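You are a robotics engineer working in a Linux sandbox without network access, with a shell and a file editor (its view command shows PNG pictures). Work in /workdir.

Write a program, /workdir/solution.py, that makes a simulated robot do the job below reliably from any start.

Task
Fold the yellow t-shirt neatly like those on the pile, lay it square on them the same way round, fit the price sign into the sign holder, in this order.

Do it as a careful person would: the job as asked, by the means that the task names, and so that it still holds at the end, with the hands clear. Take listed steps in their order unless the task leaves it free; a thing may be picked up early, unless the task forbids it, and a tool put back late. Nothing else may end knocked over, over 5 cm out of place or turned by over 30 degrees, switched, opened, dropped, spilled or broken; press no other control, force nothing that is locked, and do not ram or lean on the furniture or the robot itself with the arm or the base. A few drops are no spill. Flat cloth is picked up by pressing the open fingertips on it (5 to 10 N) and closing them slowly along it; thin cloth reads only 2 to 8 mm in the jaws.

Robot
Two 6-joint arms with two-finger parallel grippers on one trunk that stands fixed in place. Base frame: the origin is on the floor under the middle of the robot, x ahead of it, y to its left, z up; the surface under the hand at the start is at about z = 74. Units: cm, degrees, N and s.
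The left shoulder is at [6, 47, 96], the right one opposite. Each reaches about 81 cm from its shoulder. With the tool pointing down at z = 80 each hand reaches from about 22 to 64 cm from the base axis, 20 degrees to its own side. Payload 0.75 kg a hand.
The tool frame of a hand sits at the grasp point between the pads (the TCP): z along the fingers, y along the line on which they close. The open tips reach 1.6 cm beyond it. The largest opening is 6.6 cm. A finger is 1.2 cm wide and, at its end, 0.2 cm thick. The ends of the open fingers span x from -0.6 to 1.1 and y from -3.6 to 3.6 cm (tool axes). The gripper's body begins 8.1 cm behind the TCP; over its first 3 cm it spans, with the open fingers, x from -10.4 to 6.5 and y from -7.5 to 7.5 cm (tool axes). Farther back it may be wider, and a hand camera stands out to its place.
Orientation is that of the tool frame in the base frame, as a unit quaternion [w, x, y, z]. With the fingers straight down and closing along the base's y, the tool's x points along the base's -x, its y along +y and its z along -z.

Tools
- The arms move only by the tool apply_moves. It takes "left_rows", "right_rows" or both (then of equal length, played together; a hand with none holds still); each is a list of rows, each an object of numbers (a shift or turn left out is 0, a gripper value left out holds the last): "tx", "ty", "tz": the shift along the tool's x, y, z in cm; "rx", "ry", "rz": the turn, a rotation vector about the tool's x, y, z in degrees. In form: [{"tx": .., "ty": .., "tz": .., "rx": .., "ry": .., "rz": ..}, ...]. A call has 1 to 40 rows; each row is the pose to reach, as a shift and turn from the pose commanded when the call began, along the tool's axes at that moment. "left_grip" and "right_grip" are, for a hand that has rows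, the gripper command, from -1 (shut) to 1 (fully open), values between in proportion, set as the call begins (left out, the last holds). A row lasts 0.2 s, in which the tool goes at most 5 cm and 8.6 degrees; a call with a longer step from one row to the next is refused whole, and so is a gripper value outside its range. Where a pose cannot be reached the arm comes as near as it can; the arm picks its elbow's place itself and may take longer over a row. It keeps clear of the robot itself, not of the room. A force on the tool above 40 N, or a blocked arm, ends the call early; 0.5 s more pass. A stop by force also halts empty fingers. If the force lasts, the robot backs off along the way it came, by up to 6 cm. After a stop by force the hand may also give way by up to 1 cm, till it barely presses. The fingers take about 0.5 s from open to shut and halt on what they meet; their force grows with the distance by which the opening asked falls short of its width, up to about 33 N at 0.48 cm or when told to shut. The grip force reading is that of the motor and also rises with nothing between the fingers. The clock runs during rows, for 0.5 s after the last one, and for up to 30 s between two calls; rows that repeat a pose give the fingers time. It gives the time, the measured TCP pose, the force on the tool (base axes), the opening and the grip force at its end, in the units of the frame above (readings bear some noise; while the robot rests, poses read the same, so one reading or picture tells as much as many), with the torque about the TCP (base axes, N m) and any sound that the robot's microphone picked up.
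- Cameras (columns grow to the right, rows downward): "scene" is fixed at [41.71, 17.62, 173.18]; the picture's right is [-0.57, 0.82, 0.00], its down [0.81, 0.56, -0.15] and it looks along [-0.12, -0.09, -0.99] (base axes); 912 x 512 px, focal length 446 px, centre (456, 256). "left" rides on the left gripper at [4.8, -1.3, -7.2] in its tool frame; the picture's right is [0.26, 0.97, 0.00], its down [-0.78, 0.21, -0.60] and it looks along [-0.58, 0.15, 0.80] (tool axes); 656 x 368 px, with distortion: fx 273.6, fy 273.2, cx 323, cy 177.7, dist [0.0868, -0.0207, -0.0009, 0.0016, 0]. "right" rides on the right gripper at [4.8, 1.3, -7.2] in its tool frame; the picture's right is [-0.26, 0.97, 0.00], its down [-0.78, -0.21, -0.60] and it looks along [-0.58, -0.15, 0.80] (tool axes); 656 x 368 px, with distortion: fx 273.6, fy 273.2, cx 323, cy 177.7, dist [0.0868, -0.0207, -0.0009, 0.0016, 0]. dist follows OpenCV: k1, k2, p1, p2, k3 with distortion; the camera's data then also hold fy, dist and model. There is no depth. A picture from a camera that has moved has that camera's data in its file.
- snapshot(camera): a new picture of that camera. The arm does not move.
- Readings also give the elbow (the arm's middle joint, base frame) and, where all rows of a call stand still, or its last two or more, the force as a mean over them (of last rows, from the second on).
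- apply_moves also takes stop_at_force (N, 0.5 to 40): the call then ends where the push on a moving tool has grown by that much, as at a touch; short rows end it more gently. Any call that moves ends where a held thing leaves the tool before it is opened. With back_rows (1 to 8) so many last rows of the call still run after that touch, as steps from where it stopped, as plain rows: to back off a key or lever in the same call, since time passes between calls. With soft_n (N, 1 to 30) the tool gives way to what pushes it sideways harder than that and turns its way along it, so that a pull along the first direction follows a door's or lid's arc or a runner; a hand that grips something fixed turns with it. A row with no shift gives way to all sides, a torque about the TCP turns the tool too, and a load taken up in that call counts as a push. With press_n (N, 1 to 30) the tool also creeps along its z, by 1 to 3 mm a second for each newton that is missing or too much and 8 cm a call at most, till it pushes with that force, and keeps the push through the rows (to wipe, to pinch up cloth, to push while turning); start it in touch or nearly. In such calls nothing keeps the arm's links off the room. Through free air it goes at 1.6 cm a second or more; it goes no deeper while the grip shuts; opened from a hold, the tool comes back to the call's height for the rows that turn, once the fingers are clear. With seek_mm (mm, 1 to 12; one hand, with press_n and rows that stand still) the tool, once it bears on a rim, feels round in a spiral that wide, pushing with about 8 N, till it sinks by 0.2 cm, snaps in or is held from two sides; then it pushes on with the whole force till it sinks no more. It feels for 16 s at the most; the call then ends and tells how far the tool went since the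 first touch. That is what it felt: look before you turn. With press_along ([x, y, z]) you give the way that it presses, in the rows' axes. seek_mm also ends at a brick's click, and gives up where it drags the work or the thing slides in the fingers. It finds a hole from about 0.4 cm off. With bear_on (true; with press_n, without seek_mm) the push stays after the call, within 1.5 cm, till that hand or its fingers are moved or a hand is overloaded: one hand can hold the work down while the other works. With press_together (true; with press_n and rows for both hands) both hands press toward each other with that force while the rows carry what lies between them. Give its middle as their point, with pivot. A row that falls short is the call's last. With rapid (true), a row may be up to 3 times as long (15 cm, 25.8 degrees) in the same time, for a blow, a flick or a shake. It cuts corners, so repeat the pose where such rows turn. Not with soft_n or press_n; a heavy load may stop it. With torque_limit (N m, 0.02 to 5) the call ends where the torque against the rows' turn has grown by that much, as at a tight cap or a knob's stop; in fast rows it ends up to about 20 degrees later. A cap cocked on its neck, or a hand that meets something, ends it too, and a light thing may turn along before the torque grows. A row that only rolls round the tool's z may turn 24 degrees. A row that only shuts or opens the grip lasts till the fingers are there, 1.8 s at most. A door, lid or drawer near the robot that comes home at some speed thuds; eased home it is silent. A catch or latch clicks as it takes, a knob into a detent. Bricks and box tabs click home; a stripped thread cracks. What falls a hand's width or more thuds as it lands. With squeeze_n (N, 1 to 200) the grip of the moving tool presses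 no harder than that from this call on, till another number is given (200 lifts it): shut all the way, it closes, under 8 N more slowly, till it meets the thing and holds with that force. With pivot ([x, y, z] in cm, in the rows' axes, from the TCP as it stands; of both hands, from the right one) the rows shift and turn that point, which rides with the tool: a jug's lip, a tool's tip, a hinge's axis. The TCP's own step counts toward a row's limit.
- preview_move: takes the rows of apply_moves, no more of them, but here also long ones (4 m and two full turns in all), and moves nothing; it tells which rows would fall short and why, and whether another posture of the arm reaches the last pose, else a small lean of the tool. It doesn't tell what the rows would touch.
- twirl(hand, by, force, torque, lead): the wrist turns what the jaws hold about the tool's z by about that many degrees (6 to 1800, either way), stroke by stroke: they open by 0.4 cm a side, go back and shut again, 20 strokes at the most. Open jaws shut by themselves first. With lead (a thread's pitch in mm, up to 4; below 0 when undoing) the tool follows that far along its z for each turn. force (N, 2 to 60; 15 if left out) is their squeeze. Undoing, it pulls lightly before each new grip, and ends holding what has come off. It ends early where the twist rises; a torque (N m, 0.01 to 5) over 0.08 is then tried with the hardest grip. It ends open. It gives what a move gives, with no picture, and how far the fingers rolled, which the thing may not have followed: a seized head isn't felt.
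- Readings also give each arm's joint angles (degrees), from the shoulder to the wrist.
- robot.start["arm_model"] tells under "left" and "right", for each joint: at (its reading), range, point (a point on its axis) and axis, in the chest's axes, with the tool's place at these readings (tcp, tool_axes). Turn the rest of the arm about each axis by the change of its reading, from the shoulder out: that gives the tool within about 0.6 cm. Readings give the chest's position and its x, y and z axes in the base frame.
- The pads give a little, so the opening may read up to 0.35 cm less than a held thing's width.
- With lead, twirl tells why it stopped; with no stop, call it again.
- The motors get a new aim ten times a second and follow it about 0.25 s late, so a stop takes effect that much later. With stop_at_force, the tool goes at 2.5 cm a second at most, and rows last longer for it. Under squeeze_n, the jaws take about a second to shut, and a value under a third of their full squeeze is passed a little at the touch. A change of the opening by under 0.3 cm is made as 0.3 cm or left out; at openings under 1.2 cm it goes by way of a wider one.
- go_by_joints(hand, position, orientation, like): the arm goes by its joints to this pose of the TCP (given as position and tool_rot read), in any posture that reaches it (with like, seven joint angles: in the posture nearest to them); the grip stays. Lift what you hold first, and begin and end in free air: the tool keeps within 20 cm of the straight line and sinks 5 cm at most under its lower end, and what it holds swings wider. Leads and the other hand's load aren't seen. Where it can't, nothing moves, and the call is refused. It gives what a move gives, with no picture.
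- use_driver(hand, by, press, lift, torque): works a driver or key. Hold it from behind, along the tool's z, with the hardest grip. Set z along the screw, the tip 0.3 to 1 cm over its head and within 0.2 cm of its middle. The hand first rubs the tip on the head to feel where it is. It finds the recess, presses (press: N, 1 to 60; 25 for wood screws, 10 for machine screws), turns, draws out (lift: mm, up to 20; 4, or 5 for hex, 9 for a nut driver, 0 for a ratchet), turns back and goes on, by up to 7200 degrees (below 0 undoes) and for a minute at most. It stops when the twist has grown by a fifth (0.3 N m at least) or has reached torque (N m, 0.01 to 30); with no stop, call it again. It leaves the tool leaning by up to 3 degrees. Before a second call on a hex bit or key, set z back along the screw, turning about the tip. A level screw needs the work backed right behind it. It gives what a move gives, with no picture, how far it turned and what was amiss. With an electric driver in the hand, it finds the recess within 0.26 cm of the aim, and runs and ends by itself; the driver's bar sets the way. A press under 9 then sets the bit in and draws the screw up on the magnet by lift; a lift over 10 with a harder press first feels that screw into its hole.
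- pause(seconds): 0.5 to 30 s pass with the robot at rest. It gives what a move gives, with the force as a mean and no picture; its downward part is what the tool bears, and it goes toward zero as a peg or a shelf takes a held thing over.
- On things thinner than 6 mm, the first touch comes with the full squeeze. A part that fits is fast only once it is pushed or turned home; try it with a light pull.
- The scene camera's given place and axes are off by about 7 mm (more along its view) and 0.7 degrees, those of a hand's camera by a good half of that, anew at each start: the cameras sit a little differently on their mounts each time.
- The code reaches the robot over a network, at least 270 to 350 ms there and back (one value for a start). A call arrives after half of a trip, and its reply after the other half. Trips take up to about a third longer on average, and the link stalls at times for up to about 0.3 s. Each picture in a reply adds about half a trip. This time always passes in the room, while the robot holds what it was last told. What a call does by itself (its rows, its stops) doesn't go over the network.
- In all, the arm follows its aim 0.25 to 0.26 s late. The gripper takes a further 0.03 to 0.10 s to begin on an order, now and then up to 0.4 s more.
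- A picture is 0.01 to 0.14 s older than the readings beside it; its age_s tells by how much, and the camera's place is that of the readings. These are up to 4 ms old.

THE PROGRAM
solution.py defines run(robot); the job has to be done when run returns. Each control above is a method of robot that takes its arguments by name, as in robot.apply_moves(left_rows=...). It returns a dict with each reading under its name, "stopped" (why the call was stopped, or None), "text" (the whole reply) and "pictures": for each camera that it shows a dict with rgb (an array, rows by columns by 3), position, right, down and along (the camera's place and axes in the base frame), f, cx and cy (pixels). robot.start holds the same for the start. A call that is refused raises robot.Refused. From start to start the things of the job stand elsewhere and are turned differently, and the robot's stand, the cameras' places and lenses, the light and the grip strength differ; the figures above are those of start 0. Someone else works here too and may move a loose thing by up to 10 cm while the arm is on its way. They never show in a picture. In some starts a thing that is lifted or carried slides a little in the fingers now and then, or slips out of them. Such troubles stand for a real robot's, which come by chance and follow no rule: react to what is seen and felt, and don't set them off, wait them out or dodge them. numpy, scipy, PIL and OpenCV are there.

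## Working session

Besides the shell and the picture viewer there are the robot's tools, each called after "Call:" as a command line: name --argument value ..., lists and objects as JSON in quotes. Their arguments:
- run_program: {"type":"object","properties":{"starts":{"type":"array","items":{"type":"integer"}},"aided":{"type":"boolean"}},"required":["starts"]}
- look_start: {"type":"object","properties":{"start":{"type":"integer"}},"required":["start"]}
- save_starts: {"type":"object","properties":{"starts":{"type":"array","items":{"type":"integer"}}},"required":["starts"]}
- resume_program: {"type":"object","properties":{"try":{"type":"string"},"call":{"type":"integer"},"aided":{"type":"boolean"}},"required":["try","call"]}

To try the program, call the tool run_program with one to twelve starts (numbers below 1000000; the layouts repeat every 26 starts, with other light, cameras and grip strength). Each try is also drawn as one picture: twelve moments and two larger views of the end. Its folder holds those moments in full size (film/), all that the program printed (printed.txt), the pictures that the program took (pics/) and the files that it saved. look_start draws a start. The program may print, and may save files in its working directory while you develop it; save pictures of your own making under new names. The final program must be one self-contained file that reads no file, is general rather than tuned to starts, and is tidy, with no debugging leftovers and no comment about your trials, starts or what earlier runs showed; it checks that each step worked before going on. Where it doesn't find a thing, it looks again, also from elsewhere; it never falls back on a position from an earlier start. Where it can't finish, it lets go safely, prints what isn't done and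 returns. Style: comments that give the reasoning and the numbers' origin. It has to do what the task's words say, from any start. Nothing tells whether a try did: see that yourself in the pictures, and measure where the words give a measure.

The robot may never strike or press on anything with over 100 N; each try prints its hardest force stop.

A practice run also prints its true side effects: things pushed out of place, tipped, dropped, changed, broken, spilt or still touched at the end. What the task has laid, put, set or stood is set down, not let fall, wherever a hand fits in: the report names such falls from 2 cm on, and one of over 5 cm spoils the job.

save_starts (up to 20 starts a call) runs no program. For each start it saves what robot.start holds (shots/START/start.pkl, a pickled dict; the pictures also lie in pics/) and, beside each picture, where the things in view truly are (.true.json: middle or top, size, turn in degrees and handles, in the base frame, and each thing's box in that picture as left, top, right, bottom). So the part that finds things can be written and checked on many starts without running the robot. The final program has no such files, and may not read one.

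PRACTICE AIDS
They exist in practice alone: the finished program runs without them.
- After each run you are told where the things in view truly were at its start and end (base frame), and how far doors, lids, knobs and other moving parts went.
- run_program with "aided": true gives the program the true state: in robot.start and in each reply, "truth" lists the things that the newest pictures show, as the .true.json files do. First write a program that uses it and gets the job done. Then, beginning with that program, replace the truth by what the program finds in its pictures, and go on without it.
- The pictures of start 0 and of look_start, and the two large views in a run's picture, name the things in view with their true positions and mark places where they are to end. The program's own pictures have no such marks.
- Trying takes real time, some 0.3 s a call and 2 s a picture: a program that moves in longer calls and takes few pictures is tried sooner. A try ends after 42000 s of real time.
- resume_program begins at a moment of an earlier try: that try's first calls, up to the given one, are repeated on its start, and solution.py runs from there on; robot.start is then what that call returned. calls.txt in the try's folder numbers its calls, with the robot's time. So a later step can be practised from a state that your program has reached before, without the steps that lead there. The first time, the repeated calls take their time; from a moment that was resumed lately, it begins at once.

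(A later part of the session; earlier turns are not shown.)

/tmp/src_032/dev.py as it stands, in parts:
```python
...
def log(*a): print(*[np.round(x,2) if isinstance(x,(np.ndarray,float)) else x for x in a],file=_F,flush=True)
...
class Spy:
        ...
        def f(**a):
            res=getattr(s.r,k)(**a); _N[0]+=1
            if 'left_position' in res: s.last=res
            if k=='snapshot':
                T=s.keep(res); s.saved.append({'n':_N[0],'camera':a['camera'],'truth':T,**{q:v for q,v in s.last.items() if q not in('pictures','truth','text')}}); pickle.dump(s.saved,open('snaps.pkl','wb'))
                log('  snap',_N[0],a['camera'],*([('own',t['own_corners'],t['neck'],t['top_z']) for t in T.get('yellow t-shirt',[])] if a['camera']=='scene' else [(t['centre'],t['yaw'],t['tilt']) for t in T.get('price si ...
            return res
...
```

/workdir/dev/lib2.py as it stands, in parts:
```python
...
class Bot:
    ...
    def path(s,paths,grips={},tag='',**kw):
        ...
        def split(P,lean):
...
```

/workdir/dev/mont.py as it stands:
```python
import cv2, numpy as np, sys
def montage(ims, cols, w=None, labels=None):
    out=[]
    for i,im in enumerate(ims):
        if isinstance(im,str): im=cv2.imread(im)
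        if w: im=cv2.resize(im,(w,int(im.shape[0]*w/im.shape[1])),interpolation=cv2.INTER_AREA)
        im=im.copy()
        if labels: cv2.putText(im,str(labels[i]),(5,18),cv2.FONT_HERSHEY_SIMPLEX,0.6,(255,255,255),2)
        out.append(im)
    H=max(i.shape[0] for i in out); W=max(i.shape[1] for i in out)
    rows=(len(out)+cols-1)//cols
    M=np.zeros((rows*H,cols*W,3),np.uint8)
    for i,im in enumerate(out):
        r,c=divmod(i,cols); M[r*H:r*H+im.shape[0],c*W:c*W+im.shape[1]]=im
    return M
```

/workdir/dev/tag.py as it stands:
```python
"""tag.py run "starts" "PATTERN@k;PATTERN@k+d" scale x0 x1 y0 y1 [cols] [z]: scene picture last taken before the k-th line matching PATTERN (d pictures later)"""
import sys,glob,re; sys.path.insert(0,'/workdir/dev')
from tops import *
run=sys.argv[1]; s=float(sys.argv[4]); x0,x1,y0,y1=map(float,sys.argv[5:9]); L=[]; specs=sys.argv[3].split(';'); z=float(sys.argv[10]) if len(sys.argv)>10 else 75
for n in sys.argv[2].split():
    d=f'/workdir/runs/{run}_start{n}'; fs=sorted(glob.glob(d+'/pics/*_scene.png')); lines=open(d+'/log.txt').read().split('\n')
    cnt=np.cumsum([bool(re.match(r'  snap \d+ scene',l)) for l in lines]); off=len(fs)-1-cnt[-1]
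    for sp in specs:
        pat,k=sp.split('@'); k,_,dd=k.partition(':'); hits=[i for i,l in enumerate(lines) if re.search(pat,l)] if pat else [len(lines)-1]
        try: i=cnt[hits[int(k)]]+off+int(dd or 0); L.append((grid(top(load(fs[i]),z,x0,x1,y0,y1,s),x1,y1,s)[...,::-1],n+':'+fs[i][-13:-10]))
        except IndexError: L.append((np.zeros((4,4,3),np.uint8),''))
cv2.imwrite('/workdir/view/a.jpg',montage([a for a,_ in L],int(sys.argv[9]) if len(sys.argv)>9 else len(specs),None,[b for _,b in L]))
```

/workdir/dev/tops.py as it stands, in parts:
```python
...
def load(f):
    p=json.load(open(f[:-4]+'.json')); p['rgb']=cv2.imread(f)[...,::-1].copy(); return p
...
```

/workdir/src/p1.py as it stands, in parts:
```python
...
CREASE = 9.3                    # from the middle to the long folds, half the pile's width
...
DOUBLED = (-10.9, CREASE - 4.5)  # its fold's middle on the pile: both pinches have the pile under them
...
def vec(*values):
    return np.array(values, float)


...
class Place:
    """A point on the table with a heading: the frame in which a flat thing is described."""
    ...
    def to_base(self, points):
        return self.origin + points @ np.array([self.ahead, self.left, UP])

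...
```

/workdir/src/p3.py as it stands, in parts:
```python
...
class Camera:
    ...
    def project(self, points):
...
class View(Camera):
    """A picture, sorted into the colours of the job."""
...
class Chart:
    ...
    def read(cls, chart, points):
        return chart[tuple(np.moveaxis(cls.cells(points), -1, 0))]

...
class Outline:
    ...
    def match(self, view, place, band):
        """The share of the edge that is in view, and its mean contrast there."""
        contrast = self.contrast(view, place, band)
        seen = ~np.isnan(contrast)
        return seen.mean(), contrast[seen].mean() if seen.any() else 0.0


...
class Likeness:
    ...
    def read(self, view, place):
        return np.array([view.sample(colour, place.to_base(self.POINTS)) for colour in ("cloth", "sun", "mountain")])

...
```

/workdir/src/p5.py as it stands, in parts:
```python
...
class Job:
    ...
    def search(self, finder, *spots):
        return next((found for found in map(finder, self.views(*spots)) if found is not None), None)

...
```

```bash
cd /workdir && cat dev/dh.py; python3 dev/dh.py 033; grep -h "^STATE laid" runs/033_start{55,58,72}/log.txt | cut -c1-900; python3 - <<'E'
import json
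d=json.load(open('/workdir/shots/26/pics/000_scene.true.json')) if __import__('os').path.exists('/workdir/shots/26/pics/000_scene.true.json') else None
print([t for t in (d if isinstance(d,list) else d.get('things',d)) if 'folded' in str(t)][:2])
E
```

```text
"""doubling hang and result in the fold's frame"""
import sys,re,glob,pickle,numpy as np
run=sys.argv[1]
def way(h): return np.array([np.cos(np.radians(h)),np.sin(np.radians(h))])
for d in sorted(glob.glob(f'/workdir/runs/{run}_start*'),key=lambda s:int(s.split('start')[-1])):
    L=open(d+'/log.txt').read().split('\n'); S={s['n']:s for s in pickle.load(open(d+'/snaps.pkl','rb'))}
    for i,l in enumerate(L):
        m=re.match(r'DOUBLED PLAN \((\S+) (\S+) h(\S+)\)',l)
        if not m: continue
        o=np.array([float(m[1]),float(m[2])]); h=float(m[3]); out=[]
        ns=[int(x.split()[1]) for x in L[i:] if re.match(r'  snap \d+ scene',x)][:2]
        for k,n in enumerate(ns):
            s=S[n]; t=s['truth'].get('yellow t-shirt')
            if not t: continue
            P=np.array(t[0]['own_corners']+[t[0]['neck']]); c=np.array([*o,74.])
            if k==0: c=(np.array(s['left_position'])+s['right_position'])/2
            Q=np.c_[(P[:,:2]-c[:2])@way(h),(P[:,:2]-c[:2])@way(h+90),P[:,2]-c[2]]
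            out.append(' '.join('%d,%d,%d'%tuple(np.round(q)) for q in Q) if k==0 else ' '.join('%.1f,%.1f'%tuple(q[:2]) for q in Q))
        print(d.split('start')[-1],' || '.join(out))
53 18,16,-6 22,-13,-3 5,-20,-5 4,13,-5 10,-1,-1 || 17.9,16.2 21.6,-13.0 5.7,-19.8 5.2,13.0 9.6,-1.2
55 17,16,-5 21,-14,-2 11,-15,-6 9,19,-6 20,-1,-1 || 17.7,16.9 21.7,-13.3 11.9,-14.8 8.8,19.7 20.0,-0.4
56 20,12,-6 21,-16,-3 9,-18,-6 10,17,-6 19,-2,-1 || 20.2,12.8 21.3,-15.6 9.1,-17.0 9.8,18.1 19.1,-1.2
58 20,14,-5 21,-15,-1 9,-19,-6 11,19,-6 19,0,-1 || 20.7,15.0 21.5,-14.3 8.7,-18.8 11.1,19.3 19.5,0.5
59 20,15,-6 21,-15,-2 10,-20,-6 9,20,-4 20,1,-1 || 20.6,14.9 20.7,-15.2 10.2,-20.4 9.1,20.0 19.9,0.6
62 18,17,-5 22,-13,-1 8,-17,-6 9,20,-5 18,1,-1 || 18.5,17.1 22.1,-12.3 8.7,-16.7 9.5,20.1 18.8,1.0
67 19,14,-5 21,-15,-3 10,-18,-10 9,20,-6 20,1,-1 || 19.4,13.5 20.6,-15.3 10.3,-18.0 9.1,20.4 19.7,0.8
70 21,14,-5 21,-15,-4 8,-18,-6 9,16,-6 20,-1,-1 || 21.6,13.2 20.7,-15.1 7.8,-17.8 9.1,16.1 20.2,-0.7
72 20,12,-6 21,-16,-3 11,-20,-6 9,20,-6 20,-1,0 || 20.5,11.9 21.5,-15.7 11.7,-20.1 9.7,19.5 20.5,-0.6
74 19,16,-5 21,-15,-1 11,-16,-6 8,20,-5 19,1,-1 || 19.6,15.7 21.3,-14.7 10.6,-16.2 7.9,19.9 19.4,1.1
75 20,15,-5 22,-14,-2 9,-16,-6 8,20,-5 18,2,-1 || 20.3,15.5 22.3,-13.6 9.1,-15.9 7.3,20.2 17.8,2.0
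STATE laid {'name': 'yellow t-shirt', 'centre': [52.6, -6.9, 79.4], 'corners': [[46.0, -18.1, 78.6], [66.0, -12.4, 78.5], [61.0, 4.0, 77.5], [41.8, 1.9, 78.3]], 'top_z': 82.6, 'own_corners': [[58.7, -7.6, 78.3], [63.7, -11.5, 78.3], [52.1, -7.1, 79.7], [54.6, -7.0, 78.6]], 'lies_open': 0.3, 'neck': [64.6, -6.1, 78.6]}
STATE laid {'name': 'yellow t-shirt', 'centre': [57.1, -6.4, 79.3], 'corners': [[49.2, -16.1, 79.6], [69.0, -14.3, 78.2], [68.3, 3.6, 77.7], [47.1, 3.9, 79.8]], 'top_z': 82.3, 'own_corners': [[67.7, -1.4, 78.3], [65.5, -11.8, 78.3], [58.5, -7.6, 79.1], [58.3, -7.2, 78.3]], 'lies_open': 0.31, 'neck': [67.2, -7.0, 78.7]}
STATE laid {'name': 'yellow t-shirt', 'centre': [59.0, -6.1, 79.4], 'corners': [[52.9, -17.6, 79.7], [70.7, -14.0, 77.2], [70.7, 1.1, 76.1], [49.1, 3.0, 80.3]], 'top_z': 82.1, 'own_corners': [[66.6, -5.2, 78.3], [67.4, -8.4, 78.3], [61.1, -7.1, 78.4], [57.2, -3.9, 78.9]], 'lies_open': 0.32, 'neck': [71.2, -6.6, 78.9]}
[{'name': 'folded yellow t-shirt', 'centre': [50.3, 3.6, 77.1], 'size': [18.9, 22.9, 2.1], 'yaw': -86.0, 'tilt': 0, 'foot_top_z': [76.1, 78.2], 'box': [480, 174, 596, 285]}, {'name': 'folded yellow t-shirt', 'centre': [50.3, 4.1, 75.0], 'size': [18.9, 22.9, 2.1], 'yaw': -89.0, 'tilt': 0, 'foot_top_z': [73.8, 76.2], 'box': [474, 182, 535, 294]}]
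```

```bash
cd /workdir && sed -n 1,40p dev/tops.py; grep -h "^CAL" runs/033_start55/log.txt; ls runs/033_start55 runs/033_start55/film | head -40
```

```text
"""tops.py runprefix "[idx]" scale [x0 x1 y0 y1] [cols]: rectified scene pictures of runs -> view/a.jpg (one column per run)"""
import sys,glob,json,re; sys.path.insert(0,'/workdir/dev')
from mont import *; from geo import *
def load(f):
    p=json.load(open(f[:-4]+'.json')); p['rgb']=cv2.imread(f)[...,::-1].copy(); return p
if __name__=='__main__':
    sel=eval(sys.argv[2]); s=float(sys.argv[3]); x0,x1,y0,y1=map(float,sys.argv[4:8]) if len(sys.argv)>7 else (18,72,-8,62)
    L=[]
    for r in sorted(glob.glob(f'/workdir/runs/{sys.argv[1]}*')):
        fs=sorted(glob.glob(r+'/pics/*_scene.png'))
        for i in sel:
            if -len(fs)<=i<len(fs): L.append((grid(top(load(fs[i]),75,x0,x1,y0,y1,s),x1,y1,s)[...,::-1],r.split('_')[-1][5:]+':%d'%i))
            else: L.append((np.zeros((4,4,3),np.uint8),''))
    n=int(sys.argv[8]) if len(sys.argv)>8 else max(1,int(1750/((y1-y0)*s))//len(sel))*len(sel)
    cv2.imwrite('/workdir/view/a.jpg',montage([a for a,_ in L],min(n,len(L)),None,[b for _,b in L]))
CAL 7 [ 0.12  0.22 -0.31] [0.04 0.39 0.96] [-0.49  1.49 -0.08  0.16] [-0.18  0.21  0.05 -0.21]
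runs/033_start55:
calls.txt
film
film.png
log.txt
pics
printed.txt
snaps.pkl
solution.py

runs/033_start55/film:
00_0s.png
01_29s.png
02_56s.png
03_86s.png
04_122s.png
05_187s.png
06_258s.png
07_279s.png
08_340s.png
09_394s.png
10_446s.png
11_474s.png
```

```bash
cd /workdir && cat > dev/pk.py <<'E'
"""pk.py run "starts" [pattern] [scale]: bare pile and packet in the pile's frame, calibrated camera"""
import sys,glob,re,json,numpy as np,cv2; sys.path.insert(0,'/workdir/dev')
from mont import montage
src=''.join(open(f'/workdir/src/p{i}.py').read() for i in(1,2,3)); log=lambda *a:None; exec(src)
def load(f):
    p=json.load(open(f[:-4]+'.json')); p['rgb']=cv2.imread(f)[...,::-1].copy(); return p
def nums(s): return [float(x) for x in re.findall(r'-?\d+\.?\d*(?:e[-+]?\d+)?',s)]
def shots(d):
    fs=sorted(glob.glob(d+'/pics/*_scene.png')); lines=open(d+'/log.txt').read().split('\n')
    cnt=np.cumsum([bool(re.match(r'  snap \d+ scene',l)) for l in lines]); off=len(fs)-1-cnt[-1]
    c=nums(next(l for l in lines if l.startswith('CAL'))); err=(np.array(c[1:4]),Rot.from_rotvec(c[4:7],degrees=True))
    def get(pat,k=0,dd=0):
        hits=[i for i,l in enumerate(lines) if re.search(pat,l)]
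        if not hits or k>=len(hits): return None
        p=load(fs[cnt[hits[k]]+off+dd]); v=View(p,*err); v.rgb=p['rgb']; return v
    return lines,get
def rect(v,P,z,s,R=(16,16)):
    g=np.stack(np.meshgrid(np.arange(R[0],-R[0],-1/s),np.arange(R[1],-R[1],-1/s),z,indexing='ij'),-1)[:,:,0]
    uv=v.project(P.to_base(g)).astype(np.float32); im=cv2.remap(v.rgb,uv[...,0],uv[...,1],cv2.INTER_CUBIC)[...,::-1].copy()
    for m,c in((0,(255,255,255)),(2.5,(0,0,255))):
        cv2.rectangle(im,(int((R[1]-9.45-m)*s),int((R[0]-11.45-m)*s)),(int((R[1]+9.45+m)*s),int((R[0]+11.45+m)*s)),c,1)
    return im
def pile_of(lines):
    l=next(l for l in lines if l.startswith('DOUBLED PLAN')); x,y,h=nums(l); F=Place(vec(x,y,0),h); return Place(F(-DOUBLED[0],-DOUBLED[1]),h)
if __name__=='__main__':
    run=sys.argv[1]; pat=sys.argv[3] if len(sys.argv)>3 else '^STATE laid'; s=float(sys.argv[4]) if len(sys.argv)>4 else 11; L=[]
    for n in sys.argv[2].split():
        lines,get=shots(f'/workdir/runs/{run}_start{n}')
        try: P=pile_of(lines)
        except StopIteration: continue
        for p in pat.split(';'):
            v=get(p)
            if v: L.append((rect(v,P,77.5 if 'FLAT' in p else 79.8,s,(16,23 if 'DOUBLED' in p else 16)),n))
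    cv2.imwrite('/workdir/view/a.jpg',montage([a for a,_ in L],int(sys.argv[5]) if len(sys.argv)>5 else 6,None,[b for _,b in L]))
E
python3 dev/pk.py 033 "55 56 58 59 62 67 72 74" "^FLAT \(;^STATE laid" 10 6
```

```text
(no output)
```

View /workdir/view/a.jpg

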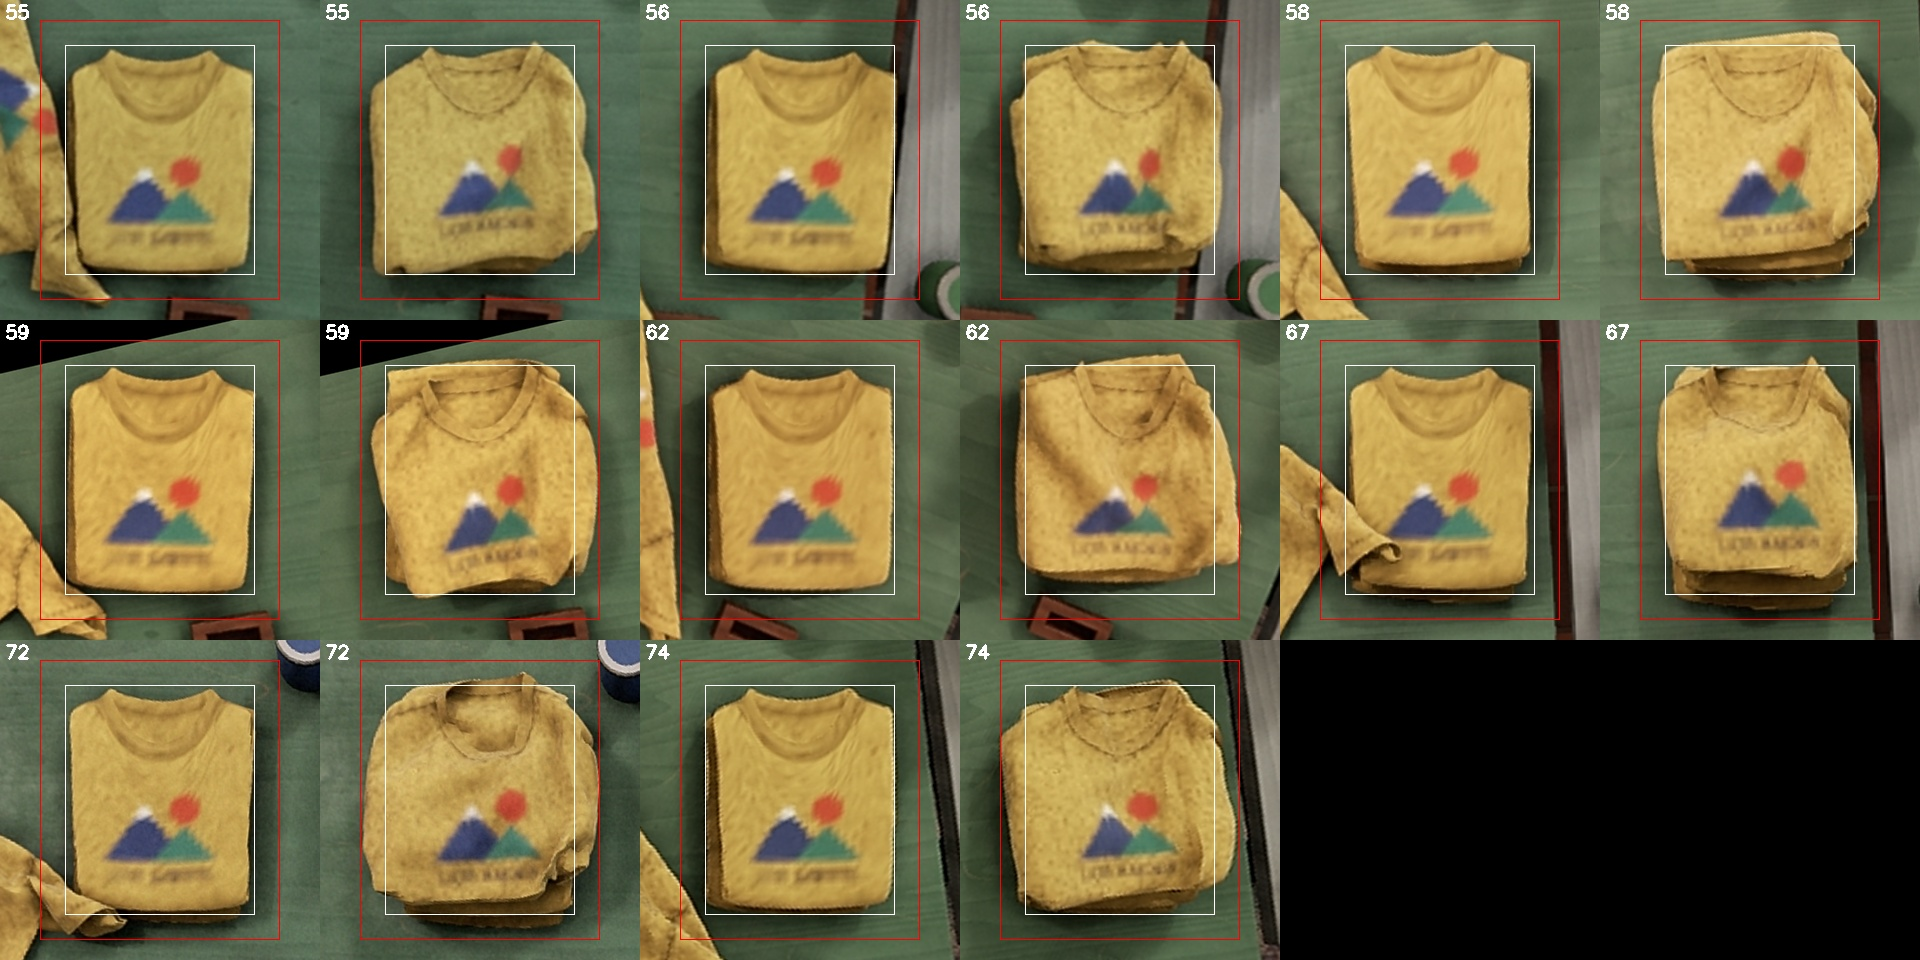

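```bash
cd /workdir
for n in 53 75 55 72; do echo "== $n"; awk '/^FLAT PLAN/{f=1} f{print} /^FLAT \(/{exit}' runs/033_start$n/log.txt | grep -E "carry|spread|snap" | sed -E 's/ q\[[^]]*\]//g' | cut -c1-200; done; python3 dev/tag.py 033 "53 75 55 72" "^FLAT PLAN@0;^FLAT \(@0" 8 25 80 -14 52 4 75
```

```text
== 53
[44 carry t=93.2 w=1077] l [ 66.1  35.9 114.8] e[ 0.5 -0.9 -2.9] F[-6 -2 -3] o0.16 g29.2 | r [ 27.   14.7 117.2] e[ 0.8  0.  -0.9] F[ 1 -6 -4] o0.4 g4.2 
[45 spread t=97.1 w=1146] l [ 61.9  43.8 114.8] e[ 0.8 -0.8 -2.6] F[ 2 -2  2] o0.16 g29.0 | r [ 22.7  22.6 117.4] e[ 1.2  0.  -1.2] F[ 1 -5 -1] o0.22 g29.1 
[46 carry t=99.4 w=1180] l [ 59.9  46.5 113.8] e[ 0.4 -0.7 -1.4] F[-1 -2  1] o0.16 g28.9 | r [ 21.   25.2 115.2] e[ 1.   0.1 -1.4] F[ 2 -7 -3] o0.22 g29.2 
[47 carry t=104.6 w=1253] l [73.6 21.6 80.4] e[-0.4 -0.4 -1.1] F[-1 -1  1] o0.16 g28.8 | r [34.9 -0.1 80.5] e[ 0.2 -0.1  0.1] F[3 2 1] o0.22 g28.9 
  snap 53 scene ('own', [[61.6, 40.4, 74.2], [34.0, 28.2, 75.2], [35.4, 0.8, 74.1], [73.3, 21.0, 74.1]], [54.2, 13.9, 74.2], 79.7)
== 75
[74 carry t=148.9 w=1046] l [ 66.6  37.5 114.6] e[ 0.6 -0.4 -3.2] F[ 4 -2  2] o0.43 g3.6 | r [ 29.1  12.2 117. ] e[ 0. -0. -1.] F[-2 -7 -4] o0.23 g32.7 
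[75 spread t=152.6 w=1111] l [ 61.6  45.  114.8] e[ 0.8 -0.3 -2.6] F[ 7 -1  3] o0.43 g3.6 | r [ 23.9  19.5 117.2] e[ 0.1 -0.  -1.2] F[-1 -7 -3] o0.23 g32.4 
[76 carry t=154.8 w=1150] l [ 59.4  47.5 113.3] e[ 0.3 -0.2 -1.9] F[-4 -1 -3] o0.43 g3.3 | r [ 22.2  21.9 116. ] e[ 0.1 -0.1 -0.5] F[0 1 1] o0.23 g32.9 
[77 carry t=159.7 w=1238] l [75.6 24.3 81.1] e[-0.2  0.2 -0.6] F[1 0 1] o0.43 g4.1 | r [38.4 -1.4 80.2] e[-0.5  0.3 -0.2] F[2 2 2] o0.23 g33.4 
  snap 83 scene ('own', [[57.6, 44.3, 74.2], [32.3, 28.6, 72.4], [40.3, -1.8, 74.5], [79.0, 22.6, 75.5]], [57.8, 15.1, 74.2], 78.0)
== 55
[58 carry t=118.3 w=1245] l [ 64.9  37.3 114.8] e[ 0.5 -1.  -2.9] F[ 0 -3 -1] o0.29 g32.9 | r [ 30.8  10.  116.6] e[ 0.8 -0.  -1.2] F[ 0 -6 -5] o0.25 g33.3 
[59 spread t=122.1 w=1335] l [ 58.8  44.4 115.7] e[ 0.2 -0.8 -1.5] F[-6 -2 -4] o0.29 g33.0 | r [ 25.1  16.8 117.3] e[ 1.  -0.1 -0.9] F[3 3 1] o0.25 g33.0 
[60 carry t=124.4 w=1399] l [ 57.1  46.8 113.7] e[ 0.4 -0.6 -1.3] F[ 3 -2  2] o0.29 g33.0 | r [ 23.2  19.3 115. ] e[ 1.   0.1 -1.2] F[3 2 1] o0.25 g33.6 
[61 carry t=129.2 w=1505] l [75.1 25.2 81. ] e[-0.3 -0.4 -0.6] F[-2 -3  1] o0.29 g32.8 | r [40.9 -2.9 82. ] e[ 0.  -0.  -0.7] F[4 5 0] o0.25 g33.8 
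  snap 67 scene ('own', [[63.4, 39.5, 74.2], [36.1, 26.2, 74.2], [40.0, -3.4, 74.1], [75.4, 15.5, 74.2]], [54.3, 13.2, 74.2], 78.4)
== 72
[54 carry t=110.2 w=1014] l [ 48.1  43.9 115. ] e[ 0.5 -0.2 -2. ] F[ 0 -1 -2] o0.36 g3.0 | r [ 32.5   2.4 116.3] e[ 0.2 -0.2 -1.2] F[-3 -6 -6] o0.29 g25.2 
[55 spread t=113.9 w=1077] l [ 39.6  47.1 116.2] e[ 0.5  0.  -0.9] F[3 0 2] o0.36 g3.4 | r [ 24.    5.7 116.4] e[ 0.2 -0.  -1. ] F[-2 -7 -5] o0.29 g24.6 
[56 carry t=115.9 w=1111] l [ 36.7  48.  114.4] e[ 0.3 -0.  -0.7] F[ 2 -1  2] o0.36 g2.9 | r [ 21.2   6.7 114.6] e[ 0.2 -0.  -0.8] F[-1 -5 -4] o0.29 g25.2 
[57 carry t=120.6 w=1190] l [63. 39. 80.] e[-0.6  0.2 -0.6] F[-6  1  0] o0.36 g3.2 | r [47.8 -3.4 81.9] e[-0.6 -0.2 -1.1] F[-6 -4  0] o0.29 g24.8 
  snap 63 scene ('own', [[35.9, 43.0, 74.2], [24.3, 14.6, 74.6], [46.4, -3.1, 75.7], [65.7, 37.2, 75.2]], [50.8, 19.4, 74.2], 78.7)
```

View /workdir/view/a.jpg

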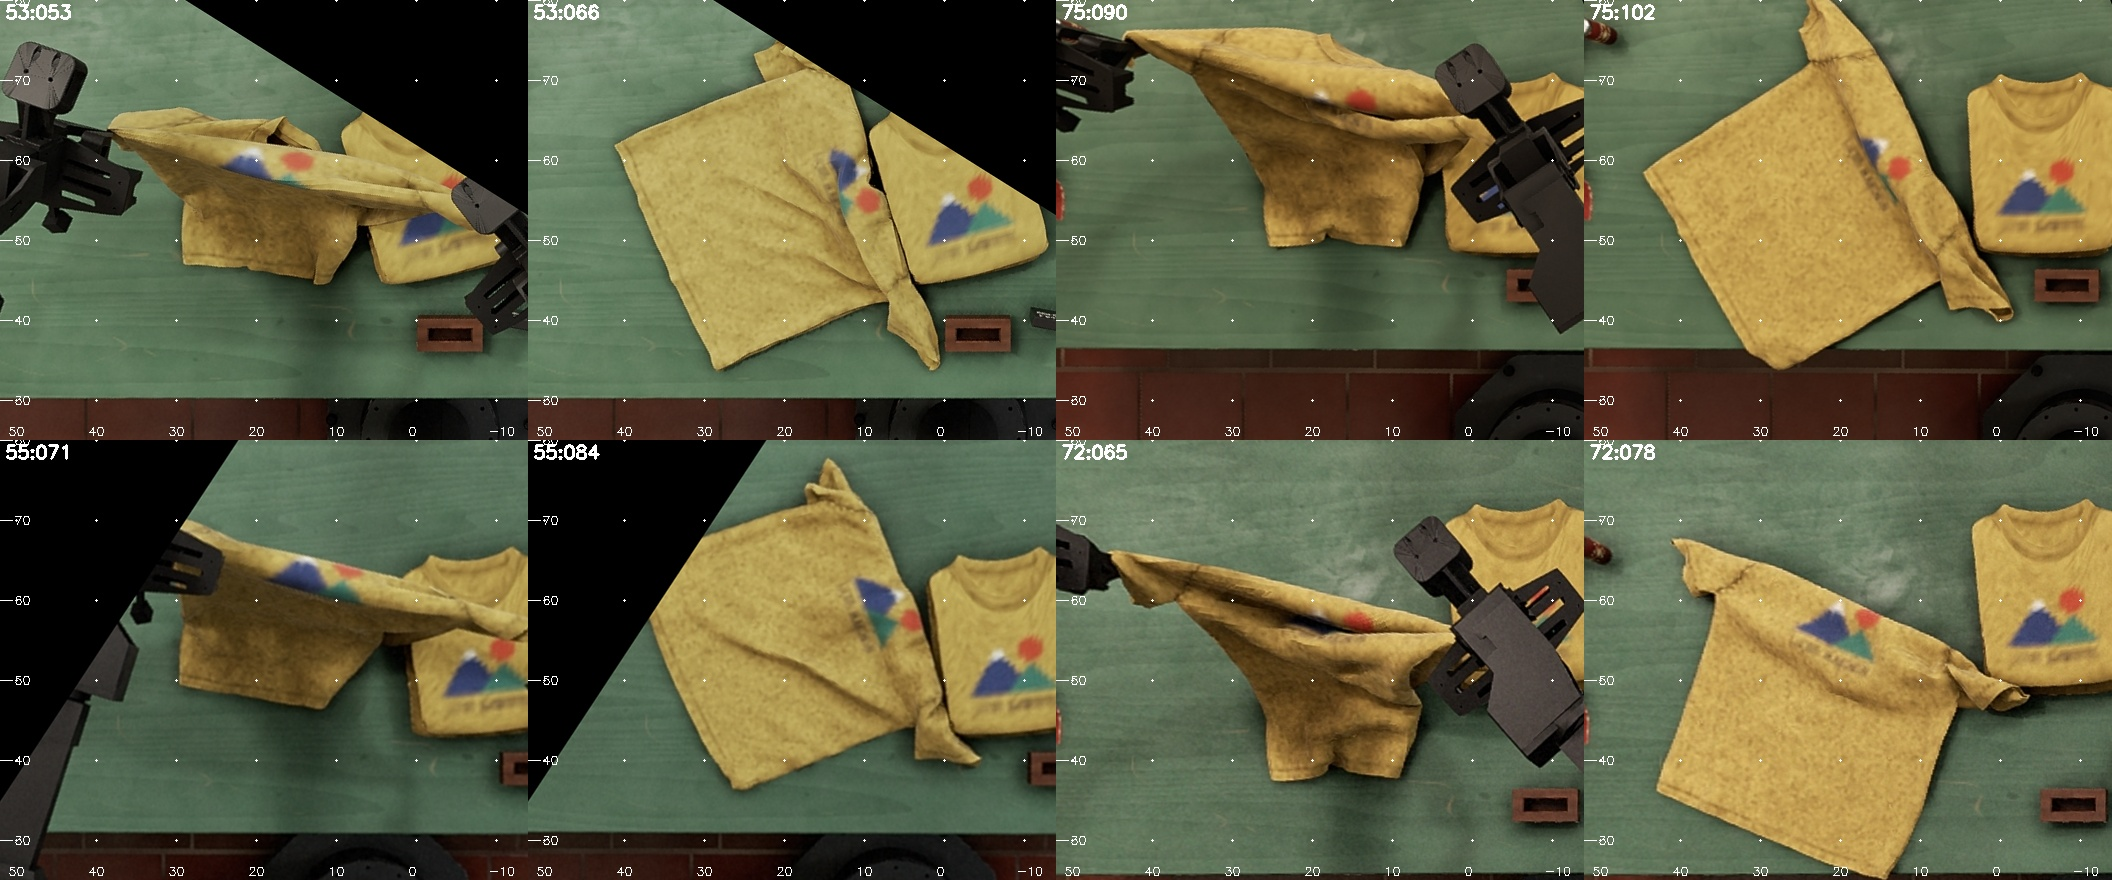

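```bash
cd /workdir && cat > dev/fl.py <<'E'
import sys,re,glob,pickle,numpy as np
def way(h): return np.array([np.cos(np.radians(h)),np.sin(np.radians(h))])
for run in sys.argv[1:]:
  for d in sorted(glob.glob(f'/workdir/runs/{run}_start*'),key=lambda s:int(s.split('start')[-1])):
    L=open(d+'/log.txt').read().split('\n')
    i=next((i for i,l in enumerate(L) if l.startswith('FLAT (')),None)
    if i is None: continue
    s=next(l for l in L[i::-1] if re.match(r'  snap \d+ scene',l))
    try: t=eval(s[s.index("('own'"):].split(') (')[0].rstrip(')')+')')
    except Exception: continue
    o=np.array(t[1])[:,:2]; hem=(o[0]+o[1])/2; v=(o[0]-o[1]); w=np.linalg.norm(v); v/=w; u=np.array([v[1],-v[0]])
    f=lambda p:'%.1f,%.1f'%((p-hem)@u,(p-hem)@v)
    x=[float(a) for a in re.findall(r'-?\d+\.?\d*(?:e[-+]?\d+)?',L[i])]
    nx=next((l for l in L[i:] if l.startswith('DOUBLED (')),'')
    print(run,d.split('start')[-1],'w%.0f'%w,'R',f(o[2]),'L',f(o[3]),'N',f(np.array(t[2][:2])),'dh%.0f'%(x[5]-x[2]),'M',np.round(x[9:],1),'D',re.findall(r'\[[^]]*\]',nx))
E
python3 dev/fl.py 030 031 032 033
```

```text
030 1 w31 R 28.9,-24.3 L 28.8,19.6 N 22.8,-0.3 dh-7 M [25.9 -0.  27.2  1.7] D ['[1.   0.7  1.   0.72]']
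030 2 w29 R 28.6,-23.4 L 29.5,21.9 N 25.5,-0.9 dh-3 M [26.2  1.7 27.3  3.4] D ['[1.   0.63 1.   0.43]']
030 3 w30 R 29.2,-23.6 L 29.8,22.0 N 25.2,-0.8 dh-8 M [26.3  1.3 27.6  3. ] D ['[1.   0.68 1.   0.76]']
030 4 w30 R 25.9,-23.0 L 30.8,23.1 N 20.5,0.1 dh-0 M [25.9  1.3 27.2  3. ] D ['[1.   0.75 1.   0.7 ]']
030 7 w30 R 20.2,-19.1 L 22.8,14.9 N 17.5,-1.3 dh5 M [] D []
030 9 w29 R 28.7,-24.5 L 30.1,20.7 N 25.9,-0.6 dh-4 M [26.6  1.6 27.5  3.1] D ['[1.   0.81 1.   0.72]']
030 12 w30 R 28.0,-24.3 L 29.5,21.0 N 22.2,-0.1 dh-5 M [26.2  0.9 27.5  2.6] D ['[1.   0.81 1.   0.71]']
030 14 w29 R 30.5,-22.2 L 28.4,22.6 N 25.9,-0.9 dh-6 M [25.8  1.7 27.   3.4] D ['[1.   0.66 1.   0.31]']
030 15 w30 R 29.2,-23.5 L 28.6,21.8 N 24.5,-0.8 dh-4 M [26.2  1.7 27.4  3.3] D ['[1.   0.68 1.   0.7 ]']
030 16 w31 R 28.2,-22.7 L 29.5,21.2 N 28.4,-1.8 dh1 M [26.6  1.4 27.9  3. ] D ['[1.   0.76 1.   0.67]']
030 19 w30 R 29.3,-23.5 L 30.0,21.4 N 25.7,-1.1 dh-4 M [26.   1.4 27.3  3.1] D ['[1.   0.66 1.   0.5 ]']
030 24 w31 R 27.8,-23.9 L 29.5,22.8 N 24.0,-0.5 dh-2 M [26.   0.8 27.2  2.5] D ['[1.   0.76 1.   0.64]']
031 1 w31 R 26.5,-24.0 L 29.8,19.4 N 27.2,-2.0 dh-5 M [25.5 -0.1 26.5  1.6] D ['[-1.7  -1.81]']
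031 2 w31 R 28.0,-23.5 L 29.3,21.5 N 26.7,-0.5 dh-4 M [26.2  2.1 27.4  3.7] D ['[-3.29 -0.3 ]']
031 3 w31 R 30.1,-23.3 L 29.7,21.8 N 25.1,-1.0 dh-8 M [26.   1.1 27.3  2.8] D ['[-1.05  0.87]']
031 6 w30 R 21.8,-22.4 L 26.4,14.7 N 15.9,-2.5 dh4 M [22.1  1.5 23.1  2.6] D ['[-1.23  1.49]']
031 7 w31 R 28.9,-24.2 L 28.1,20.7 N 25.3,-2.2 dh-3 M [26.1  0.  27.4  1.8] D ['[-2.88 -1.56]']
031 9 w31 R 24.3,-21.2 L 29.8,21.1 N 26.4,0.2 dh-2 M [26.2  1.6 27.1  3. ] D ['[-1.27  1.12]']
031 11 w30 R 29.5,-23.7 L 30.0,21.0 N 26.2,-1.5 dh-4 M [26.2  1.3 27.4  3. ] D ['[-2.   1.1]']
031 12 w30 R 25.2,-23.6 L 29.3,20.9 N 25.9,-0.4 dh-3 M [26.1  1.3 27.1  2.9] D ['[-0.51  1.91]']
031 14 w31 R 27.1,-23.9 L 30.6,20.8 N 27.4,-2.9 dh2 M [24.3  1.3 25.3  2.8] D ['[-1.33  1.33]']
031 16 w31 R 27.9,-22.9 L 27.7,20.8 N 24.2,0.0 dh-2 M [26.3  1.4 27.6  3.1] D ['[-0.95  1.54]']
031 19 w30 R 29.7,-23.3 L 29.8,21.6 N 24.0,-1.5 dh-6 M [25.9  1.7 27.2  3.5] D ['[-2.22  1.77]']
031 24 w30 R 28.5,-22.5 L 28.2,23.6 N 25.9,0.4 dh-4 M [26.3  1.1 27.6  2.8] D ['[-1.39  1.73]']
032 0 w29 R 26.5,-22.9 L 29.4,22.4 N 23.2,-0.5 dh-3 M [26.1  1.4 27.3  3. ] D ['[0.4  1.81]']
032 2 w30 R 28.9,-23.9 L 29.8,21.7 N 23.9,-0.1 dh-3 M [26.1  1.7 27.3  3.4] D ['[0.07 1.1 ]']
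032 5 w30 R 19.4,-23.3 L 30.7,18.7 N 21.9,-2.6 dh5 M [24.4 -0.8 25.6  1. ] D ['[-0.8  -1.52]']
032 8 w31 R 26.2,-21.0 L 26.7,17.6 N 21.1,-2.0 dh0 M [25.5  2.6 26.2  3.7] D ['[-0.9   2.01]']
032 9 w31 R 27.8,-22.2 L 29.5,21.1 N 27.2,-1.3 dh-4 M [26.   1.4 27.1  3. ] D ['[0.13 1.72]']
032 13 w30 R 29.6,-21.0 L 17.7,15.3 N 14.1,-4.1 dh-22 M [23.7 -2.3 25.2 -0.8] D ['[-0.47 -1.11]']
032 17 w31 R 28.8,-24.0 L 30.2,21.5 N 26.6,0.6 dh-5 M [27.   1.5 27.6  2.6] D ['[ 0.93 -0.05]']
032 18 w28 R 25.6,-25.8 L 32.4,20.9 N 21.1,-2.0 dh-1 M [26.2  1.4 27.4  3.1] D ['[0.51 1.11]']
032 20 w31 R 28.3,-22.2 L 25.6,17.2 N 19.8,-0.7 dh-1 M [26.6  0.9 28.   2.2] D []
032 22 w31 R 28.8,-23.0 L 28.7,21.7 N 24.6,-0.6 dh-3 M [25.9  1.4 27.2  3.1] D ['[-0.04  0.74]']
032 23 w31 R 25.6,-21.3 L 29.8,21.5 N 29.3,-0.2 dh-2 M [26.3  2.  27.4  3.6] D ['[0.05 1.35]']
032 25 w31 R 27.8,-23.9 L 29.7,20.7 N 25.2,0.2 dh-5 M [25.6 -0.4 26.8  1.3] D ['[ 0.11 -0.38]']
033 53 w30 R 25.6,-24.9 L 22.5,17.9 N 21.2,-2.4 dh-7 M [24.  -0.4 25.   1.2] D ['[-5.19  0.05]']
033 55 w30 R 28.3,-24.6 L 26.8,15.5 N 19.7,-4.5 dh-16 M [26.1 -1.  27.3  0.5] D ['[-0.57  0.23]']
033 56 w24 R 20.2,-31.5 L 30.6,13.9 N 16.8,-7.3 dh-0 M [26.2 -0.2 27.2  1.4] D ['[-2.19  0.07]']
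033 58 w30 R 29.1,-23.0 L 28.9,22.2 N 21.8,0.2 dh-3 M [25.6  1.5 26.8  3.2] D ['[-1.62  1.54]']
033 59 w31 R 29.9,-23.3 L 29.9,21.1 N 22.7,-1.4 dh-5 M [25.8  1.7 27.   3.4] D ['[-0.94  1.2 ]']
033 62 w30 R 28.8,-25.0 L 28.3,20.2 N 23.8,-1.4 dh-5 M [26.1  0.1 27.4  1.7] D ['[-2.22  0.93]']
033 67 w31 R 27.2,-22.5 L 28.7,22.0 N 25.6,-1.0 dh-1 M [26.   1.6 27.3  3.3] D ['[-0.76  1.66]']
033 70 w24 R 21.5,-30.3 L 33.6,16.1 N 19.7,-5.3 dh0 M [26.4 -0.  27.5  1.7] D ['[-0.5  -0.23]']
033 72 w31 R 27.2,-23.4 L 29.8,21.2 N 22.7,-0.9 dh-2 M [26.   1.4 27.2  3.1] D ['[-1.62  1.5 ]']
033 74 w30 R 28.9,-23.9 L 29.8,21.7 N 26.4,-1.2 dh-5 M [26.1  1.1 27.4  2.8] D ['[-1.27  1.72]']
033 75 w30 R 30.0,-24.1 L 29.7,21.6 N 24.9,-0.3 dh-5 M [25.8  2.1 26.2  3. ] D ['[-2.9  1.8]']
```

```bash
cd /workdir && for f in runs/03[123]_start*/log.txt; do grep "slide_heap" $f | sed -n '1,3p' | sed -E 's/\[([0-9]+) slide_heap t=([0-9.]+)[^]]*\] l \[[^]]*\] e\[[^]]*\]/t\2/; s/ q\[[^]]*\].*//' | tr '\n' ' '; echo; done | grep . | head -30
```

```text
t72.0 F[-2  1 10] o6.6 g0.0 t74.3 F[-4  3  8] o1.27 g32.6 t76.0 F[ 6 -2  6] o1.22 g30.8 
t44.6 F[-1  0  9] o6.6 g0.1 t46.9 F[-3  1  9] o1.33 g33.5 t49.3 F[5 0 7] o1.22 g30.4 
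t79.7 F[-2  1 10] o6.57 g0.3 t83.0 F[-1  0 12] o1.41 g32.2 t85.3 F[ 5 -1  7] o1.29 g29.1 
t39.1 F[ 0 -1  7] o6.6 g0.0 t41.8 F[-1 -1  6] o0.95 g33.1 t43.4 F[ 5 -2  4] o0.92 g32.5 
t38.5 F[-1  1  8] o6.6 g0.1 t41.5 F[ 0  0 13] o1.38 g24.5 t44.7 F[ 6 -1  8] o1.25 g21.6 
t41.0 F[-2  2 10] o6.61 g0.1 t44.0 F[-3  2  9] o1.28 g19.1 t46.1 F[ 6 -3  8] o1.19 g17.9 
t41.8 F[-2  1 10] o6.6 g0.0 t44.6 F[ 2  1 11] o1.52 g31.9 t47.1 F[ 5 -4  8] o1.4 g29.8 
t70.5 F[-1  0 10] o6.6 g0.1 t73.4 F[-2 -1  8] o1.04 g31.7 t75.4 F[5 0 6] o1.0 g29.9 
t47.8 F[-1  1  8] o6.61 g0.0 t50.2 F[-6  2  8] o1.16 g31.7 t52.4 F[ 6 -2  6] o1.13 g30.6 
t45.4 F[-2  0 10] o6.55 g0.0 t48.2 F[-6  3 10] o1.55 g22.9 t50.5 F[ 6 -2  8] o1.44 g20.1 
t47.2 F[-1  2  9] o6.59 g0.1 t49.6 F[ 0  0 11] o1.87 g23.2 t52.1 F[ 6 -2 10] o1.69 g17.2 
t47.9 F[-6  2 10] o6.58 g0.2 t50.8 F[-6  1 10] o1.35 g31.2 t53.1 F[ 6 -1  8] o1.23 g26.9 
t38.6 F[-2  0 10] o6.6 g0.0 t40.8 F[1 1 9] o1.29 g33.3 t43.0 F[4 1 5] o1.22 g31.4 
t74.6 F[-1 -1  8] o6.6 g0.1 t77.4 F[-2  0  8] o1.12 g30.3 t79.5 F[ 6 -2  6] o1.06 g28.3 
t81.6 F[ 0 -1  9] o6.6 g0.0 t84.4 F[-1  2 10] o1.5 g30.7 t87.3 F[ 6 -1  8] o1.4 g26.7 
t73.3 F[0 0 9] o6.6 g0.3 t76.2 F[-2  0  9] o1.29 g24.3 t78.5 F[4 1 7] o1.22 g22.4 
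t43.1 F[0 0 9] o6.6 g0.0 t46.1 F[ 2  0 12] o1.67 g29.1 t48.4 F[ 5 -4  8] o1.52 g24.7 
t49.3 F[1 0 9] o6.61 g0.1 t51.6 F[-6  2 10] o1.59 g27.2 t53.9 F[ 6 -2  8] o1.51 g24.2 
t38.7 F[-2  0  9] o6.58 g0.3 t41.1 F[ 2 -2  9] o0.9 g32.2 t43.6 F[ 7 -1  5] o0.84 g32.1 
t76.8 F[-1  0 12] o6.6 g0.2 t79.2 F[-2  0  9] o1.36 g31.6 t81.0 F[4 0 8] o1.32 g30.3 
t39.7 F[-3  2 11] o6.6 g0.2 t42.7 F[-2  1  9] o1.05 g22.9 t44.4 F[ 6 -2  6] o0.99 g22.0 
t69.8 F[-1  0 10] o6.61 g0.1 t72.7 F[-3  0 12] o1.23 g29.4 t75.3 F[4 0 7] o1.12 g25.6 
t40.8 F[-1  0 10] o6.58 g0.2 t43.5 F[2 0 8] o1.4 g28.9 t45.8 F[ 6 -2  5] o1.33 g26.2 
t48.8 F[-5  1 10] o6.58 g0.1 t51.6 F[-8  2 10] o1.35 g31.5 t53.9 F[ 6 -1  7] o1.23 g26.8 
t43.1 F[0 1 7] o6.56 g0.0 t45.4 F[-1  1 10] o1.36 g28.3 t47.0 F[ 5 -3  6] o1.32 g27.4 
t47.4 F[ 1 -1  9] o6.59 g0.1 t50.2 F[-3  0  9] o1.19 g32.8 t52.3 F[ 6 -2  8] o1.15 g31.5 
t50.8 F[-3  0 10] o6.61 g0.2 t53.2 F[-1  0 10] o1.29 g23.0 t55.6 F[ 5 -1  6] o1.18 g21.0 
t40.8 F[ 0 -1  9] o6.61 g0.0 t43.7 F[ 0 -1 11] o1.25 g29.8 t45.8 F[ 5 -1  6] o1.19 g27.5 
t47.0 F[-1  0  8] o6.59 g0.0 t49.5 F[2 0 9] o1.68 g30.4 t51.9 F[ 7 -2  8] o1.5 g24.6 
t46.0 F[1 0 9] o6.6 g0.0 t48.7 F[ 5  0 16] o1.61 g28.0 t51.1 F[ 6 -1 10] o1.46 g24.2 
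```

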